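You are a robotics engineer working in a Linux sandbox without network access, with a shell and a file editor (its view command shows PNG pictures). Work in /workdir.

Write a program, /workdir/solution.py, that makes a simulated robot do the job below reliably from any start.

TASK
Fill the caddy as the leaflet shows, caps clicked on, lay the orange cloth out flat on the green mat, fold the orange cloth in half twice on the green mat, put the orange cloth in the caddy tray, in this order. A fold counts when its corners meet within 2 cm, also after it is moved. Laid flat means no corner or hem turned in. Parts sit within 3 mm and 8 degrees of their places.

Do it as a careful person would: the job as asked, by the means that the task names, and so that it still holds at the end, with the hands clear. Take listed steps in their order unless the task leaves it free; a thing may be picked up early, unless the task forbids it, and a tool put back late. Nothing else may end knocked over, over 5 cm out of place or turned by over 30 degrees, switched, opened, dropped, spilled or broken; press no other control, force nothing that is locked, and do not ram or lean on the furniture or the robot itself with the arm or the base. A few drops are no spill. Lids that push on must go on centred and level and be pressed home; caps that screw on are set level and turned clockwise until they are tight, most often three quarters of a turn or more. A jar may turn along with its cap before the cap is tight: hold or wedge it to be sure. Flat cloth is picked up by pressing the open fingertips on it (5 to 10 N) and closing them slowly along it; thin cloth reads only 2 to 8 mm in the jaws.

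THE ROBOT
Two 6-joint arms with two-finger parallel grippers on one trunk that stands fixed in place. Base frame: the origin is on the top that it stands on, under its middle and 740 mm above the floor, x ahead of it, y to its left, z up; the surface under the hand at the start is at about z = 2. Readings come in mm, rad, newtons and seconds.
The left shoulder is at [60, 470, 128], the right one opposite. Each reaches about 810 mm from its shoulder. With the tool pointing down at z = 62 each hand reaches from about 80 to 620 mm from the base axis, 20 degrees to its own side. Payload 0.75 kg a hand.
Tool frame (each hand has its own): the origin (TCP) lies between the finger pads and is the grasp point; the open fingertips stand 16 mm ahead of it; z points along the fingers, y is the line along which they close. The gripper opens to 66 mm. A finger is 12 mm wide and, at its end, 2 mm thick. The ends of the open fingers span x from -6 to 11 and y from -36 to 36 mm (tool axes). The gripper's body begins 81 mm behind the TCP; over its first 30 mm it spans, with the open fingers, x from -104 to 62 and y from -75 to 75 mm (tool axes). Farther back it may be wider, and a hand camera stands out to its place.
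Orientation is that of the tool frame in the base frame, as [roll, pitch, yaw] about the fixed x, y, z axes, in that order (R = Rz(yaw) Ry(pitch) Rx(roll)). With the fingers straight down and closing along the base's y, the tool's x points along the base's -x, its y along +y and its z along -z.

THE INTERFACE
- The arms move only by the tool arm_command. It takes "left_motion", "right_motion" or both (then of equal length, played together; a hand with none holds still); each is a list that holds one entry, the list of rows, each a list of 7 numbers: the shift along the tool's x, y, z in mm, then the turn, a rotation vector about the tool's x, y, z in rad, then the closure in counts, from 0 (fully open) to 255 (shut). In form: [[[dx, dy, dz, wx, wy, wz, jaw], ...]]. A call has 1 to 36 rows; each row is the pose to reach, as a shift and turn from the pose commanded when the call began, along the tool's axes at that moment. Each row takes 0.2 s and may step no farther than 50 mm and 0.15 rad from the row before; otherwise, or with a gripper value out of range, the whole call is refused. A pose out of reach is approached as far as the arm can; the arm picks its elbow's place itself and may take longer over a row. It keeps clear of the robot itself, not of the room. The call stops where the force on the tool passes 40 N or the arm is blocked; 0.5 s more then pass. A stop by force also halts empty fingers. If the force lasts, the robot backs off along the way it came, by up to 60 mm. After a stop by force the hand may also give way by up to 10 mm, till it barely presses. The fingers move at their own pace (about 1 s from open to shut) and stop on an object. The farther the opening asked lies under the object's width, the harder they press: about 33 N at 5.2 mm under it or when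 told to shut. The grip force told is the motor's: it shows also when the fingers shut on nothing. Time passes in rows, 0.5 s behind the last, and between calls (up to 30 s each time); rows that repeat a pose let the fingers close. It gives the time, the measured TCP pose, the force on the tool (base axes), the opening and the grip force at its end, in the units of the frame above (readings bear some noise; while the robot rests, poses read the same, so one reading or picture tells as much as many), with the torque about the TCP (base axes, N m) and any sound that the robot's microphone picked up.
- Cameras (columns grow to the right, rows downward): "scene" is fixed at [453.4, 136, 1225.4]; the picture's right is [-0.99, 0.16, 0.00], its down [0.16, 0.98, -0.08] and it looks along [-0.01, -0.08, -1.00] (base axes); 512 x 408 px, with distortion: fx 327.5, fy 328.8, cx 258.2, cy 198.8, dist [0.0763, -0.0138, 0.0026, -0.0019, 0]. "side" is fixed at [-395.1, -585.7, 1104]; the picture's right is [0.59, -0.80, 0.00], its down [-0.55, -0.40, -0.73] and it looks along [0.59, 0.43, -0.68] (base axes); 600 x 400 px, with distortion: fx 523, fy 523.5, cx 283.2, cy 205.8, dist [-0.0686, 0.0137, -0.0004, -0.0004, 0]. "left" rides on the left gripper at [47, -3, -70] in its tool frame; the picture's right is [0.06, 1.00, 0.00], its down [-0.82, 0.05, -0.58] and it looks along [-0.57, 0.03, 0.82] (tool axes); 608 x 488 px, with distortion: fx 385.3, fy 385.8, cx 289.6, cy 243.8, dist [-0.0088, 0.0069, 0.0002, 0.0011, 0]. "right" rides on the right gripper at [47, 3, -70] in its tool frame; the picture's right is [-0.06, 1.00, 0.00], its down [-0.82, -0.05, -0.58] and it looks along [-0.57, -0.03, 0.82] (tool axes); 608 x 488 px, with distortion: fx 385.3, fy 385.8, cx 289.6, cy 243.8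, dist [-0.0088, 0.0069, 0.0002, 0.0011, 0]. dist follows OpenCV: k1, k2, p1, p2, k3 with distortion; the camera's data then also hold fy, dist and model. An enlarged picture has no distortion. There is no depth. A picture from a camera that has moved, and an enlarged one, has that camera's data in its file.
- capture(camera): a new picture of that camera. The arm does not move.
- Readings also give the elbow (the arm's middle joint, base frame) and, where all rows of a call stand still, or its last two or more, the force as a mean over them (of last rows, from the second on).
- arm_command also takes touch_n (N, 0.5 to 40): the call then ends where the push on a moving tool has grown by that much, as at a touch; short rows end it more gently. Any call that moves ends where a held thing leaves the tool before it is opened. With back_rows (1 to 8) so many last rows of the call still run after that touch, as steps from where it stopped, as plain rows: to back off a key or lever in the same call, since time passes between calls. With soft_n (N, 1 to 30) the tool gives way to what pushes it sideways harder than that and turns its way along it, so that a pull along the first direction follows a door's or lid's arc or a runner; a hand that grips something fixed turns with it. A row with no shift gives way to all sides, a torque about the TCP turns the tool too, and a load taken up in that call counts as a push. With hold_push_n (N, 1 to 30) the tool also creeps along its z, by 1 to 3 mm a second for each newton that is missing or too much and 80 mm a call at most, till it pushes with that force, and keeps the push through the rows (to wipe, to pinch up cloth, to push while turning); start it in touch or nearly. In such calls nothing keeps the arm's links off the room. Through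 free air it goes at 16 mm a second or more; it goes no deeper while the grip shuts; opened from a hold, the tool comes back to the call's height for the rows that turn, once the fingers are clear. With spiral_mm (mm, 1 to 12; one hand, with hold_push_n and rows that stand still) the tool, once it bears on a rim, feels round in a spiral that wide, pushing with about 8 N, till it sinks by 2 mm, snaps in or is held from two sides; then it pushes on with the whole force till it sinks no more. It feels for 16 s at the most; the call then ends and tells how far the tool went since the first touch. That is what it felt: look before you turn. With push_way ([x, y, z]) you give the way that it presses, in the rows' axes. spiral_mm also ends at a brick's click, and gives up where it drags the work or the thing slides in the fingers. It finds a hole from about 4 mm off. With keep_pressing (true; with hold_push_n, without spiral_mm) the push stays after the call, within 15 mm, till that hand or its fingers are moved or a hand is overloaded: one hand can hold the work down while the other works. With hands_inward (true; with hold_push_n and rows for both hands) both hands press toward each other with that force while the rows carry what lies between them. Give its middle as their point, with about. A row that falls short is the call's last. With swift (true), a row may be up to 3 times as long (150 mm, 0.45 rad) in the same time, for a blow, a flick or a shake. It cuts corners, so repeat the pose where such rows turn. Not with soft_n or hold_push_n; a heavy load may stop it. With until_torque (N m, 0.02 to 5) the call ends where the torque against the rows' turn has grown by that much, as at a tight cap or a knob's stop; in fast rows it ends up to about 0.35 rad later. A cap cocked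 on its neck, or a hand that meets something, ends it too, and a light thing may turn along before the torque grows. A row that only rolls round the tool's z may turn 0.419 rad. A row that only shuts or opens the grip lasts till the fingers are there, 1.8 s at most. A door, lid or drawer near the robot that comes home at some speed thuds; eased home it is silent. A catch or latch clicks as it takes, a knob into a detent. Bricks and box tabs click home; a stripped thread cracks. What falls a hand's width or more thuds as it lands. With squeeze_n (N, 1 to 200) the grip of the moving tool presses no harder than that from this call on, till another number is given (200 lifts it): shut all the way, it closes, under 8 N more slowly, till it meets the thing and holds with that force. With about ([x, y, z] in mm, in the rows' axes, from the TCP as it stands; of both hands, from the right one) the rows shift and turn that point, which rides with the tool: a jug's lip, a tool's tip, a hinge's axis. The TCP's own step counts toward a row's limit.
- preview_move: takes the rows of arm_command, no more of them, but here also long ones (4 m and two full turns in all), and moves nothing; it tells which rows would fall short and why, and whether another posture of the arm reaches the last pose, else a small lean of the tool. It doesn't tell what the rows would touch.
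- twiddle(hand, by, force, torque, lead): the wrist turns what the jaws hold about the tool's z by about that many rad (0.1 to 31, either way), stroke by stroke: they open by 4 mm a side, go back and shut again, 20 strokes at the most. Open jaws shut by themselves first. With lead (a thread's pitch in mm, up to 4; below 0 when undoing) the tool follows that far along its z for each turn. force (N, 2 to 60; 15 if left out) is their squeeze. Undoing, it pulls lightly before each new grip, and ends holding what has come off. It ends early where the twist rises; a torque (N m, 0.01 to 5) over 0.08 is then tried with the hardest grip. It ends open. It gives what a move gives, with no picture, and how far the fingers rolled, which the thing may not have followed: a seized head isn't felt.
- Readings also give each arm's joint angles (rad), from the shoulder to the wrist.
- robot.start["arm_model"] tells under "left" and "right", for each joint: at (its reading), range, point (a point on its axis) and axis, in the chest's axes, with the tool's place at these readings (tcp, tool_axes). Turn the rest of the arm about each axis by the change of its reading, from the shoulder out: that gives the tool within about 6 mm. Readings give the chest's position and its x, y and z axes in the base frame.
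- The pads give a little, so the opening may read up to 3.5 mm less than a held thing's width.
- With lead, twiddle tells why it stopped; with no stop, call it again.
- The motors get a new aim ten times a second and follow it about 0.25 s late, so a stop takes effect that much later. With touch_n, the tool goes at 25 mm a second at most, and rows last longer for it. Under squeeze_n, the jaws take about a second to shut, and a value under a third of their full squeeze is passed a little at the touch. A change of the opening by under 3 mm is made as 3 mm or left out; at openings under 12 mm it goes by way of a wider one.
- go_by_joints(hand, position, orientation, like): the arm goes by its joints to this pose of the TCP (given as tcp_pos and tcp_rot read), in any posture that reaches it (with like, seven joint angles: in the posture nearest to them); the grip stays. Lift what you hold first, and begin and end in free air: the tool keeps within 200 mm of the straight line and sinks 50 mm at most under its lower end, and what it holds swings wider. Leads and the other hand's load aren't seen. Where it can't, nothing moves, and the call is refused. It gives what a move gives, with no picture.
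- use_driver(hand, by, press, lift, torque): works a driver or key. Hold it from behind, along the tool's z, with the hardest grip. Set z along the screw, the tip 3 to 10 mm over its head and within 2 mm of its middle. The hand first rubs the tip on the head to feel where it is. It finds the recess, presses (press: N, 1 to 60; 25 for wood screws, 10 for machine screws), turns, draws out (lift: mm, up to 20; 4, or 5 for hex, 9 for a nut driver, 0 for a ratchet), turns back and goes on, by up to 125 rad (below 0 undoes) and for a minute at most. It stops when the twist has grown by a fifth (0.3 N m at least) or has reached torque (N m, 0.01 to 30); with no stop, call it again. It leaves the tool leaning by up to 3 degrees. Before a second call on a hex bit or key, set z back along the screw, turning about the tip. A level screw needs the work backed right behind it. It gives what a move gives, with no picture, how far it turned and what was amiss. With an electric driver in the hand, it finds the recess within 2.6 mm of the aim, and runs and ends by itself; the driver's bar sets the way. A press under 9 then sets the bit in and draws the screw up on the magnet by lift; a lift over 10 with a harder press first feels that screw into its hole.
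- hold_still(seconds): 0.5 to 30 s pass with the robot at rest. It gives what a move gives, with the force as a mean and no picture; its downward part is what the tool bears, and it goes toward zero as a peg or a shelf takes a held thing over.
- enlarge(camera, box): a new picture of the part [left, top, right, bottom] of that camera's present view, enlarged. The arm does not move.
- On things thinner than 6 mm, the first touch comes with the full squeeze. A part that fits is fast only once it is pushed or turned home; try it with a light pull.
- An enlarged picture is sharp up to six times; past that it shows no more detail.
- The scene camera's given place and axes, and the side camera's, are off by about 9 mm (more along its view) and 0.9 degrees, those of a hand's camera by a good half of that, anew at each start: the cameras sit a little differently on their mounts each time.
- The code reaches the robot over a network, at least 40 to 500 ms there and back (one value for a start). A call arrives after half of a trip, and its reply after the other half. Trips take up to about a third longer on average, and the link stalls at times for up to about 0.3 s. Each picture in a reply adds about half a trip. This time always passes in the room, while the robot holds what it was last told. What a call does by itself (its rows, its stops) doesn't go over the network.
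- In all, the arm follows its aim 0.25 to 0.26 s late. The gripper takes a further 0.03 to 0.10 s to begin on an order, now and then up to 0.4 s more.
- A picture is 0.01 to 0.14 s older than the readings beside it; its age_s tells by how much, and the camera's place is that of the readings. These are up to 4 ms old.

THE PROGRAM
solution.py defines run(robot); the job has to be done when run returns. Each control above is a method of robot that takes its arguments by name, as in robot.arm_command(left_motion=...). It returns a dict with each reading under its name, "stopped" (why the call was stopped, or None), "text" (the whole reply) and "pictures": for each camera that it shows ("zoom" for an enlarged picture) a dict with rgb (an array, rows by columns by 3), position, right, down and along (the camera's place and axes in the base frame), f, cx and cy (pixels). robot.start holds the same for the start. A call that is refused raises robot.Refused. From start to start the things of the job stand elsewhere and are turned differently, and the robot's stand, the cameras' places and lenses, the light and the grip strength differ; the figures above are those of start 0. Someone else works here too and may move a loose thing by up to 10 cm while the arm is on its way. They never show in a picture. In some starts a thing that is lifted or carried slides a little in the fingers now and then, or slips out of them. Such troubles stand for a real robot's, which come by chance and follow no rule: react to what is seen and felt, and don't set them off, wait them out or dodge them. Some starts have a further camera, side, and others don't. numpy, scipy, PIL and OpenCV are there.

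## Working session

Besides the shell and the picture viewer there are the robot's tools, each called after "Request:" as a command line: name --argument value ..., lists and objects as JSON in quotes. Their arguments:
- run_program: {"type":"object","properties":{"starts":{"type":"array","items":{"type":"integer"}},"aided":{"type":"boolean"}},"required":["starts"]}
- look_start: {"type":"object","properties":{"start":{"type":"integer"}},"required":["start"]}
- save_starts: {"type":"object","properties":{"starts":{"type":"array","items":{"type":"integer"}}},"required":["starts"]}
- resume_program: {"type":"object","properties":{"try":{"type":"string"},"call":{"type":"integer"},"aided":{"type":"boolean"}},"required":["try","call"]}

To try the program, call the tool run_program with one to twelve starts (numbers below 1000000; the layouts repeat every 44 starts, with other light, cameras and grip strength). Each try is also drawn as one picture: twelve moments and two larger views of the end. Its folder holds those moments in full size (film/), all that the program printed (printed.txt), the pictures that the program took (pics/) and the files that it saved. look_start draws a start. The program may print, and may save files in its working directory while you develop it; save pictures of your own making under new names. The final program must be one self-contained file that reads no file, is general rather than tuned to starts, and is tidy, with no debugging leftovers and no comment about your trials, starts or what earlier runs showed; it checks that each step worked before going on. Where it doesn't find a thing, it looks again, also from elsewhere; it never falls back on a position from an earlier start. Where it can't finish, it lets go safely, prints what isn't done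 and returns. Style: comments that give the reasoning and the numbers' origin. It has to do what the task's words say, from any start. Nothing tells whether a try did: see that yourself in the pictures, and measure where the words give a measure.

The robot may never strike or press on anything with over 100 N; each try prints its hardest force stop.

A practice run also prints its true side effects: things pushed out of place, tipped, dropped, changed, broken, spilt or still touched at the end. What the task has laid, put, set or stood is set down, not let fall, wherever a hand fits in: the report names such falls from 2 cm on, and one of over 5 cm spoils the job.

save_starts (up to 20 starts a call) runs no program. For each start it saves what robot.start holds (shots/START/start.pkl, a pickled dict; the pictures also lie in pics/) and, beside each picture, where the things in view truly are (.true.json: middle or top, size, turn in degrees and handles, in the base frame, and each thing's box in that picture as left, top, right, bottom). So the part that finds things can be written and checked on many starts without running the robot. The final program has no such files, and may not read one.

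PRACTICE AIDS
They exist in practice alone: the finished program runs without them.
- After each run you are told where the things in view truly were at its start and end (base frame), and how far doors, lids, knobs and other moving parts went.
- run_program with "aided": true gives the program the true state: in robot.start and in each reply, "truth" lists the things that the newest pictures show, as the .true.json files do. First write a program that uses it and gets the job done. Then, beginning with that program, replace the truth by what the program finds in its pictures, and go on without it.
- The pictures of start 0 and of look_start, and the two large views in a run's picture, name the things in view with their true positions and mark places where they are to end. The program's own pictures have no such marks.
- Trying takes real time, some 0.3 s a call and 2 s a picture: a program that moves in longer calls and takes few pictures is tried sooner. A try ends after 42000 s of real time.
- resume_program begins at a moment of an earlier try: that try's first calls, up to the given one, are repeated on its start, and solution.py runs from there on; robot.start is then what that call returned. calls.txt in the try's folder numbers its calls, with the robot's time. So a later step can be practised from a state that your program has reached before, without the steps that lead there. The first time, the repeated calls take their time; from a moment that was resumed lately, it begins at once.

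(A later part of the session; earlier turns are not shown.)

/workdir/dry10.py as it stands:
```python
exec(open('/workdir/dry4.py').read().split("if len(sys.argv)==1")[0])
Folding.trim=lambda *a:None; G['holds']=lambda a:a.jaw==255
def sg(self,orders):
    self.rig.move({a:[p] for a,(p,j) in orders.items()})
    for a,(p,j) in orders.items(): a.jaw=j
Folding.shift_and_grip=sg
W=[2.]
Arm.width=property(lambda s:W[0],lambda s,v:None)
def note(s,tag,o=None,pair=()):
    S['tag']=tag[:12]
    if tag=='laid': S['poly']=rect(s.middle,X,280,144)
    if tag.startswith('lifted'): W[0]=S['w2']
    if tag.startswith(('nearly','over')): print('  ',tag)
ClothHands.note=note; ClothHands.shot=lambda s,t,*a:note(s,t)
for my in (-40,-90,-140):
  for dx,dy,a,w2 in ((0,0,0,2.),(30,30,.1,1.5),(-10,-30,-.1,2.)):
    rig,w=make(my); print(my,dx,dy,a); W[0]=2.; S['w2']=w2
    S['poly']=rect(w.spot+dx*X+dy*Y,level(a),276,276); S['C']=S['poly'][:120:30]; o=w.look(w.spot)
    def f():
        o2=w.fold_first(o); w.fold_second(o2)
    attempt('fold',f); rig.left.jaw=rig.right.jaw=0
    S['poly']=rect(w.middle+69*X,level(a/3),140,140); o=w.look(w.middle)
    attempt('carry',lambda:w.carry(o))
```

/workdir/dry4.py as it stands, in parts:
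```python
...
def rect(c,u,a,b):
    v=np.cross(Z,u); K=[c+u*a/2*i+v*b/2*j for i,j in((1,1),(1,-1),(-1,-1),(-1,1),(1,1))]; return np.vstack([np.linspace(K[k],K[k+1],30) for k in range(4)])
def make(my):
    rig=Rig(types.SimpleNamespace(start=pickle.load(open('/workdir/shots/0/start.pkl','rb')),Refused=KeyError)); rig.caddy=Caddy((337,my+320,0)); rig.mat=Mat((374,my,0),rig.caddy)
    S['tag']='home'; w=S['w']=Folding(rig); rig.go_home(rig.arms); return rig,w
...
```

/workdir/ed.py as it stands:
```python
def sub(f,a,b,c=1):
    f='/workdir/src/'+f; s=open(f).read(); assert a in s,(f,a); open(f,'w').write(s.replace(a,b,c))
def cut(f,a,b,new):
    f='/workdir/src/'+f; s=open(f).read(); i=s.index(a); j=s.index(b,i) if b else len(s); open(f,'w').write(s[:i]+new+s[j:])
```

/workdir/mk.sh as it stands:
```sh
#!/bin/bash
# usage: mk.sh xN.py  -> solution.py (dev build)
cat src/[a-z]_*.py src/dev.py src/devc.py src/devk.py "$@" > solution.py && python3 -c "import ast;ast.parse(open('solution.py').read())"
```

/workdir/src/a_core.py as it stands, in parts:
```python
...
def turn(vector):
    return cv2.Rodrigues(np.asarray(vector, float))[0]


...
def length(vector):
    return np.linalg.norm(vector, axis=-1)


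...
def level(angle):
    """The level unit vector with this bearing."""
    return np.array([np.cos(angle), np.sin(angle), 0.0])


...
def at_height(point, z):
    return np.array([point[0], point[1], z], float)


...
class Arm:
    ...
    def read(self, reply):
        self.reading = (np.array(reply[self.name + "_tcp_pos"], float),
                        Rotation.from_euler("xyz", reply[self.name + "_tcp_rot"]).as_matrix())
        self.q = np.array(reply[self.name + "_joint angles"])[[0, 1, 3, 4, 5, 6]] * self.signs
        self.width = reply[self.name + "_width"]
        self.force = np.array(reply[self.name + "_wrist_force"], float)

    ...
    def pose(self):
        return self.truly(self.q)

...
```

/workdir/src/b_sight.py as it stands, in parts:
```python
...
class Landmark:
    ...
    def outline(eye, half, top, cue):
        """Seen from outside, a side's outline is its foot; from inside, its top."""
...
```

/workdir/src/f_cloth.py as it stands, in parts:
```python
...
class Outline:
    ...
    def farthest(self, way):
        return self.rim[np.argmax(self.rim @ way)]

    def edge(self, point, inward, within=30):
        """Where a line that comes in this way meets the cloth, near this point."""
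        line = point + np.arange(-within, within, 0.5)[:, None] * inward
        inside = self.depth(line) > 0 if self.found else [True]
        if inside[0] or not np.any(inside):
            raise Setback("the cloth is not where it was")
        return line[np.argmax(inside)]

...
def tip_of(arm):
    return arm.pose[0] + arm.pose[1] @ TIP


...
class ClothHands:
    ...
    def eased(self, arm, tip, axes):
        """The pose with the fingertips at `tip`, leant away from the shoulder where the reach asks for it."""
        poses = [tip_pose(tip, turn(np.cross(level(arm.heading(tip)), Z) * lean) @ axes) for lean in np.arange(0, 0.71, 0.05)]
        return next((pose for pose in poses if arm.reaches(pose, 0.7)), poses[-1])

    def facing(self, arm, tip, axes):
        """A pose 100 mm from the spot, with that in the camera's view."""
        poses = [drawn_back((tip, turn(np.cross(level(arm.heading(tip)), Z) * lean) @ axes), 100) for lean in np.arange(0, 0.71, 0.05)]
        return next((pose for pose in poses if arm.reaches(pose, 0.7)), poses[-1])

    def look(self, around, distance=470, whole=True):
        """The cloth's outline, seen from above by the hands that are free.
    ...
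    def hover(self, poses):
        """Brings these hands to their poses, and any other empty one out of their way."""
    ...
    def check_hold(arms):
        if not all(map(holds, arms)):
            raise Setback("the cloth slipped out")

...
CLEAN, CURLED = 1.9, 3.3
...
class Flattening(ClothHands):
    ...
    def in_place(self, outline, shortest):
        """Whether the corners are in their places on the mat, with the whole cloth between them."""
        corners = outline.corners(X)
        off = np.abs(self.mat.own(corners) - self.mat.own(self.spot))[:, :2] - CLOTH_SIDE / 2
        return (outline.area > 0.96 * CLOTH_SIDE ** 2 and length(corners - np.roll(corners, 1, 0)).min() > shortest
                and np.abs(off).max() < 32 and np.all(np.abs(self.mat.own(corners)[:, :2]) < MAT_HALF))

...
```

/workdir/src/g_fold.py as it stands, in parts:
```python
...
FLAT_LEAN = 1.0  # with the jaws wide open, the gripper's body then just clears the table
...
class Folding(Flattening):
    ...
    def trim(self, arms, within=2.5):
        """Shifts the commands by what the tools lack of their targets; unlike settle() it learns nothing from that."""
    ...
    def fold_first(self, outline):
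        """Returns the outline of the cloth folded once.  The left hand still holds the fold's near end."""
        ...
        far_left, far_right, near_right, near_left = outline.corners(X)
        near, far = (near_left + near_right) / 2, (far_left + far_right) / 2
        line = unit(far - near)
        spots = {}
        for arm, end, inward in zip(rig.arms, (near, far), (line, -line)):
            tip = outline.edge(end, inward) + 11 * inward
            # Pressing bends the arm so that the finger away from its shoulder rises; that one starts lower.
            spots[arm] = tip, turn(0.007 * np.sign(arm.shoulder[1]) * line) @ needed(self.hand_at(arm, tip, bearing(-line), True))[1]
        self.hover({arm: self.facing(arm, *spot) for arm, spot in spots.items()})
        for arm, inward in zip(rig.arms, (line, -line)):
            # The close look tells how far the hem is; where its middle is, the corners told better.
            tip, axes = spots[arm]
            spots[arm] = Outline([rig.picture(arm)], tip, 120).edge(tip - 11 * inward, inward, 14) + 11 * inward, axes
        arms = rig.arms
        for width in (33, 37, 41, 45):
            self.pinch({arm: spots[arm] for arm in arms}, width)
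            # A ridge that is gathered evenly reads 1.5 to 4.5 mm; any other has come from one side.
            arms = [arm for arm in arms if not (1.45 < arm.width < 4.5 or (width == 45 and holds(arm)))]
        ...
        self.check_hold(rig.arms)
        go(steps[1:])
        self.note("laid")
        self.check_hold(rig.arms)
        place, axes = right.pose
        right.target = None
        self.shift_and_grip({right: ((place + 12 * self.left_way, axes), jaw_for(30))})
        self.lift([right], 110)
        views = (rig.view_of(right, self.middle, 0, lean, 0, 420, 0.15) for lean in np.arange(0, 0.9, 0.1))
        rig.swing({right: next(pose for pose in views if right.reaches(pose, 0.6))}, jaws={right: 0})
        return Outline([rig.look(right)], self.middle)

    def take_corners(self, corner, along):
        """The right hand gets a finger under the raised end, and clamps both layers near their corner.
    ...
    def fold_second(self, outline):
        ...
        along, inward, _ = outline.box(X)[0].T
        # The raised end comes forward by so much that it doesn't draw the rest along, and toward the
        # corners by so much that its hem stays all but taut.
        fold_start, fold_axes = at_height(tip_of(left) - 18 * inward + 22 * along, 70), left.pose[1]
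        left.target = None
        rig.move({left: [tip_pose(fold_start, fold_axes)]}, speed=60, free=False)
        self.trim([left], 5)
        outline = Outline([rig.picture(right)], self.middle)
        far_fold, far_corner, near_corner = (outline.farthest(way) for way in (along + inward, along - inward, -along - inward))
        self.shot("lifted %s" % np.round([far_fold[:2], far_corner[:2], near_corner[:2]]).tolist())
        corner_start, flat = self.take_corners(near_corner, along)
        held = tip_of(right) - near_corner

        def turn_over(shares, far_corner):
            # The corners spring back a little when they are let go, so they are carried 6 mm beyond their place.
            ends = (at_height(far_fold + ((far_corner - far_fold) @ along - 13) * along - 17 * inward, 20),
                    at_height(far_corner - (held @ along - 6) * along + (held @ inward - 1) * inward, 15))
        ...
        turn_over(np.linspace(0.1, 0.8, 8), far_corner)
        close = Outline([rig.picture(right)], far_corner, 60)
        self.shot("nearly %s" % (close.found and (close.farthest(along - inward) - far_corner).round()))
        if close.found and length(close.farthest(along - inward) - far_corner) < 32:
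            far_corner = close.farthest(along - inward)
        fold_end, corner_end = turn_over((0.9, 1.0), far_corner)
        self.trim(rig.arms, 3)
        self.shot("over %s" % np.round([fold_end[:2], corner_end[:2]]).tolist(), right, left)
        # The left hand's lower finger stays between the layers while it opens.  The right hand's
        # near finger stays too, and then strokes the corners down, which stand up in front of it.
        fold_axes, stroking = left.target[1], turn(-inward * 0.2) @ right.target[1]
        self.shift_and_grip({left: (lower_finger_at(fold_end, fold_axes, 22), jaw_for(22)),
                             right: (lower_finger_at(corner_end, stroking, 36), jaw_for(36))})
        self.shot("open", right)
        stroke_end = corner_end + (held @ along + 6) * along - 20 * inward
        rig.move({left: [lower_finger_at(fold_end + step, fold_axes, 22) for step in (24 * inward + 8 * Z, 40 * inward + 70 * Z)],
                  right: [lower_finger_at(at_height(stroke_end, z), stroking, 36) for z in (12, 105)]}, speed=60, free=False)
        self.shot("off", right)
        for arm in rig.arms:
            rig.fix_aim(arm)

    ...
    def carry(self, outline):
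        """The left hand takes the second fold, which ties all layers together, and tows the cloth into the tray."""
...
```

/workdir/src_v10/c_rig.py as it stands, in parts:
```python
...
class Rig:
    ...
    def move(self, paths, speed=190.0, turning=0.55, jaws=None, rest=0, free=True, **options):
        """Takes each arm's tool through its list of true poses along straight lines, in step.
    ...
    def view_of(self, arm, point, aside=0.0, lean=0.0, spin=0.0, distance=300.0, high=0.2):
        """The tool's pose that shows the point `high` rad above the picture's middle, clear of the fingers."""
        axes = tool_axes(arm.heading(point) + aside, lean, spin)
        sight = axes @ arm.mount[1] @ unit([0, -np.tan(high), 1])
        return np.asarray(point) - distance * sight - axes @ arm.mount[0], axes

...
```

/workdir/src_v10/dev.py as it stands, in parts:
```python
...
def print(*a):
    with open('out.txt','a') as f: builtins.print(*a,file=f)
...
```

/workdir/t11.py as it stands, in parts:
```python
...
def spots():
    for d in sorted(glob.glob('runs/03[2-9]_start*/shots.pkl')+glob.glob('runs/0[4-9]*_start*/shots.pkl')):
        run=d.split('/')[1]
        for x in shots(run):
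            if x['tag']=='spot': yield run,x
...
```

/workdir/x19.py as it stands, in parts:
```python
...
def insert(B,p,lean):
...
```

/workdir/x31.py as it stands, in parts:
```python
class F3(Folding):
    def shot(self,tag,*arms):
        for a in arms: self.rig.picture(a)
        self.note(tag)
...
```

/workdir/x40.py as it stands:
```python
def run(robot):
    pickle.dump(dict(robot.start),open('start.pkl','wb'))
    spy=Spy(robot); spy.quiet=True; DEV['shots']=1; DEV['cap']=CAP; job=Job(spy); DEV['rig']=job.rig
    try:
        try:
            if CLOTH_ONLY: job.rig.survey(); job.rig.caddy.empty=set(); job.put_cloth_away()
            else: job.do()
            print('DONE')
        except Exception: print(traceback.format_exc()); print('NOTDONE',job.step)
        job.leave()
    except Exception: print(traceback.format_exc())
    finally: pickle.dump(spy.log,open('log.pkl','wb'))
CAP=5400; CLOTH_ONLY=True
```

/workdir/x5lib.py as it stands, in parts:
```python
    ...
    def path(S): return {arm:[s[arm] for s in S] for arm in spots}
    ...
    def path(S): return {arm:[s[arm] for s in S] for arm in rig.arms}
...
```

View /workdir/v/a.png

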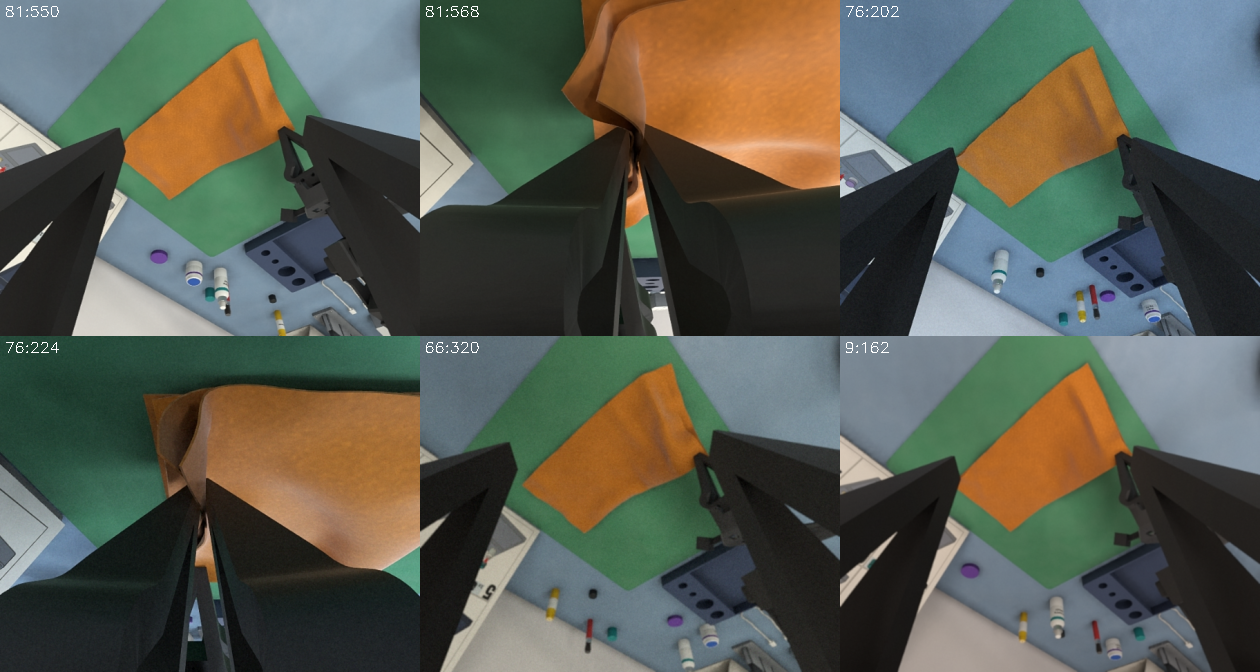

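```bash
cd /workdir && cat > /tmp/e2.py <<'EOF'
import sys; sys.path.insert(0,'/workdir')
from ed import *
cut('g_fold.py','''        far_fold, far_corner, near_corner = (outline.farthest''','''        # The left hand's lower finger stays''','''        far_fold, near_corner = outline.farthest(along + inward), outline.farthest(-along - inward)
        far_corner = outline.squared(along, -inward)
        self.shot("lifted %s" % np.round([far_fold[:2], far_corner[:2], near_corner[:2]]).tolist())
        corner_start, flat = self.take_corners(near_corner, along)
        held = tip_of(right) - near_corner
        # Carrying draws the upper half back by some 10 mm, so it is laid a little beyond its place.
        fold_end = at_height(far_fold - 13 * along - 17 * inward, 20)
        corner_end = at_height(far_corner - (held @ along - 3) * along + (held @ inward) * inward, 15)
        paths = {left: [], right: []}
        for share in np.linspace(0, 1, 11)[1:]:
            rise, turned = np.sin(np.pi * share), min(1, 1.6 * share)
            paths[left].append(self.eased(left, fold_start + share * (fold_end - fold_start) + rise * (62 * Z + 12 * inward),
                                          fold_axes @ turn(-Z * np.pi * turned)))
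            axes = turn(inward * FLAT_LEAN * min(1, 1.3 * share)) @ flat
            paths[right].append(self.eased(right, corner_start + share * (corner_end - corner_start) + rise * 82 * Z, axes))
        rig.move(paths, speed=90, turning=0.8, free=False)
        self.trim(rig.arms, 3)
        self.shot("over %s" % np.round([fold_end[:2], corner_end[:2]]).tolist(), right, left)
        self.check_hold(rig.arms)
''')
sub('g_fold.py','(held @ along + 6) * along - 20 * inward','(held @ along) * along - 20 * inward')
sub('g_fold.py','rig.view_of(right, self.middle, 0, lean, 0, 420, 0.15)','rig.view_of(right, self.middle + 25 * self.along, 0, lean, 0, 430, 0.15)')
sub('f_cloth.py','''    def edge(self, point, inward''','''    def squared(self, first, second):
        """Where the two sides meet that face these ways; that holds also if a finger hides the very corner."""
        near = self.rim[length(self.rim - self.farthest(first + second)) < 55]
        return first * (near @ first).max() + second * (near @ second).max() + self.origin[2] * Z

    def edge(self, point, inward''')
EOF
python3 /tmp/e2.py && ./mk.sh x40.py && python3 dry10.py 2>&1 | head -50
```

```text
-40 0 0 0
   over [[478.0, -34.0], [468.0, -133.0]]
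  WARN open right [ 511. -157.   31.] elbow 1.35 pitch 0.72 step 0.03 gap 5
-40 30 30 0.1
  HANDS fold 2
  HANDS fold 8
   over [[478.0, -34.0], [452.0, -133.0]]
  WARN open right [ 511. -157.   31.] elbow 1.35 pitch 0.69 step 0.03 gap 5
-40 -10 -30 -0.1
   over [[478.0, -34.0], [468.0, -133.0]]
  WARN open right [ 511. -157.   31.] elbow 1.35 pitch 0.72 step 0.03 gap 5
-90 0 0 0
   over [[478.0, -34.0], [468.0, -133.0]]
  WARN open right [ 511. -157.   31.] elbow 1.35 pitch 0.72 step 0.03 gap 5
-90 30 30 0.1
  HANDS fold 2
  HANDS fold 8
   over [[478.0, -34.0], [452.0, -133.0]]
  WARN open right [ 511. -157.   31.] elbow 1.35 pitch 0.69 step 0.03 gap 5
-90 -10 -30 -0.1
   over [[478.0, -34.0], [468.0, -133.0]]
  WARN open right [ 511. -157.   31.] elbow 1.35 pitch 0.72 step 0.03 gap 5
-140 0 0 0
   over [[479.0, -75.0], [468.0, -174.0]]
  WARN open right [ 511. -198.   31.] elbow 1.46 pitch 0.70 step 0.03 gap 6
-140 30 30 0.1
  HANDS fold 6
   over [[479.0, -75.0], [452.0, -174.0]]
  WARN open right [ 511. -198.   31.] elbow 1.46 pitch 0.67 step 0.03 gap 6
-140 -10 -30 -0.1
   over [[479.0, -75.0], [468.0, -174.0]]
  WARN open right [ 511. -198.   31.] elbow 1.46 pitch 0.70 step 0.03 gap 6
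```

```bash
cd /workdir && python3 - <<'EOF'
import sys; sys.path.insert(0,'/workdir')
from ed import *
sub('f_cloth.py','np.abs(off).max() < 32 and','np.all(np.abs(off) < [20, 32]) and')
EOF
./mk.sh x40.py; sed -i 's/((0,0,0,2.),(30,30,.1,1.5),(-10,-30,-.1,2.))/((20,32,0,2.),(8,20,.08,2.),(8,20,-.08,2.),(-14,-32,0,2.))/; s/for my in (-40,-90,-140)/for my in (-40,-140)/' dry10.py; python3 dry10.py 2>&1 | grep -v 'over\|WARN open' | head -30
```

```text
-40 20 32 0
  HANDS fold 5
-40 8 20 0.08
  HANDS fold 2
-40 8 20 -0.08
-40 -14 -32 0
-140 20 32 0
  HANDS fold 13
-140 8 20 0.08
-140 8 20 -0.08
-140 -14 -32 0
  WARN fold left [ 205. -114.   47.] elbow 0.42 pitch 1.52 step 0.20 gap 159
  WARN fold left [ 205. -114.   21.] elbow 0.46 pitch 1.51 step 0.04 gap 144
```

```bash
cd /workdir && cat > /tmp/d.py <<'EOF'
exec(open('/workdir/dry4.py').read().split("if len(sys.argv)==1")[0])
_p=Rig.play
def play2(self,plans,*a,**k):
    r=_p(self,plans,*a,**k); print('   play',traceback.extract_stack()[-3].name,traceback.extract_stack()[-3].lineno,[(tip_of(x).round().tolist(),round(float(np.arccos(-x.pose[1][2,2])),2)) for x in self.arms]); return r
rig,w=make(-40); S['poly']=rect(w.spot+8*X+20*Y,level(.08),276,276); S['C']=S['poly'][:120:30]; o=w.look(w.spot)
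Rig.play=play2
def note(s,tag,o=None,pair=()):
    if tag=='pinch': raise SystemExit
ClothHands.note=note
w.fold_first(o)
EOF
python3 /tmp/d.py | cut -c1-200 | head -20
```

```text
   play hover 1955 [([296.0, 397.0, 264.0], 0.0), ([296.0, -397.0, 264.0], 0.0)]
   play hover 1956 [([248.0, 39.0, 134.0], 0.01), ([430.0, -105.0, 134.0], 0.29)]
  HANDS home 2
   play hover 1957 [([236.0, -45.0, 103.0], 0.01), ([462.0, -29.0, 99.0], 0.29)]
   play touch 1966 [([235.0, -44.0, 33.0], 0.01), ([488.0, -24.0, 33.0], 0.25)]
   play touch 1969 [([235.0, -44.0, 7.0], 0.01), ([488.0, -24.0, 7.0], 0.25)]
```

```bash
cd /workdir && python3 - <<'EOF'
import sys; sys.path.insert(0,'/workdir')
from ed import *
sub('g_fold.py','''        self.hover({arm: self.facing(arm, *spot) for arm, spot in spots.items()})
''','''        # Where the right hand has to lean, it needs room toward the robot.
        self.hover({arm: self.facing(arm, tip - 22 * line * (arm is rig.left), axes) for arm, (tip, axes) in spots.items()})
''')
EOF
./mk.sh x40.py; python3 dry10.py 2>&1 | grep -v 'over\|WARN open' | head -30
grep -n "debug\|swell\|\.note(\|def note" src/[a-e]_*.py | cut -c1-170 | head -50
```

```text
-40 20 32 0
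  HANDS fold 9
-40 8 20 0.08
-40 8 20 -0.08
-40 -14 -32 0
-140 20 32 0
-140 8 20 0.08
-140 8 20 -0.08
-140 -14 -32 0
  WARN fold left [ 205. -114.   47.] elbow 0.42 pitch 1.51 step 0.16 gap 159
  WARN fold left [ 205. -114.   21.] elbow 0.46 pitch 1.51 step 0.04 gap 144
src/b_sight.py:244:        self.debug = (edges(change), shown, found, pixels)
src/d_parts.py:109:            # Blur and gloss swell or shrink the whole outline by up to half a pixel: the last unknown.
src/d_parts.py:127:        self.debug = (marks, pixels, normals, found); self.swell = change[6]
src/e_caddy.py:33:    def note(self, *a):
src/e_caddy.py:149:        self.note("found", None)
src/e_caddy.py:156:        self.note("spot", part, fit, camera)
src/e_caddy.py:172:        self.note("load", self.load, fit, camera, fits)
src/e_caddy.py:224:        self.note("pick", part, way)
src/e_caddy.py:321:        self.note("well", part, well, camera)
src/e_caddy.py:341:                self.note("hover", part, self.load_pose()[0] - mouth)
src/e_caddy.py:349:            self.note("peck", part, self.load_pose()[0] - mouth)
src/e_caddy.py:369:            self.note("press", part, force, reply, arm.pose[0] - pose[0])
src/e_caddy.py:384:            self.note("put", part, way)
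src/e_caddy.py:396:        self.note("in", part, self.load_pose()[0] - seat)
src/e_caddy.py:441:                    self.note("setback", part, setback)
```

```bash
cd /workdir && sed -i 's/CAP=5400/CAP=4800/' x40.py && ./mk.sh x40.py && python3 dry6.py 2>&1 | tail -8 | cut -c1-200
```

```text
-140 280 -457
    shut [('r', [337.0, -509.0], 'lean 0.00', 'q5 -1.8')]
    shut [('l', [278.0, -112.0], 'lean 0.25', 'q5 -0.5'), ('r', [230.0, -415.0], 'lean 0.00', 'q5 -0.5')]
    shut [('l', [413.0, 15.0], 'lean 0.40', 'q5 -0.1'), ('r', [176.0, -4.0], 'lean 0.00', 'q5 0.6')]
-140 420 -345
    shut [('r', [391.0, -415.0], 'lean 0.00', 'q5 -0.2')]
    shut [('l', [197.0, -162.0], 'lean 0.40', 'q5 -0.7'), ('r', [230.0, -415.0], 'lean 0.00', 'q5 -0.5')]
    shut [('l', [413.0, 22.0], 'lean 0.00', 'q5 0.1'), ('r', [174.0, -109.0], 'lean 0.00', 'q5 0.4')]
```

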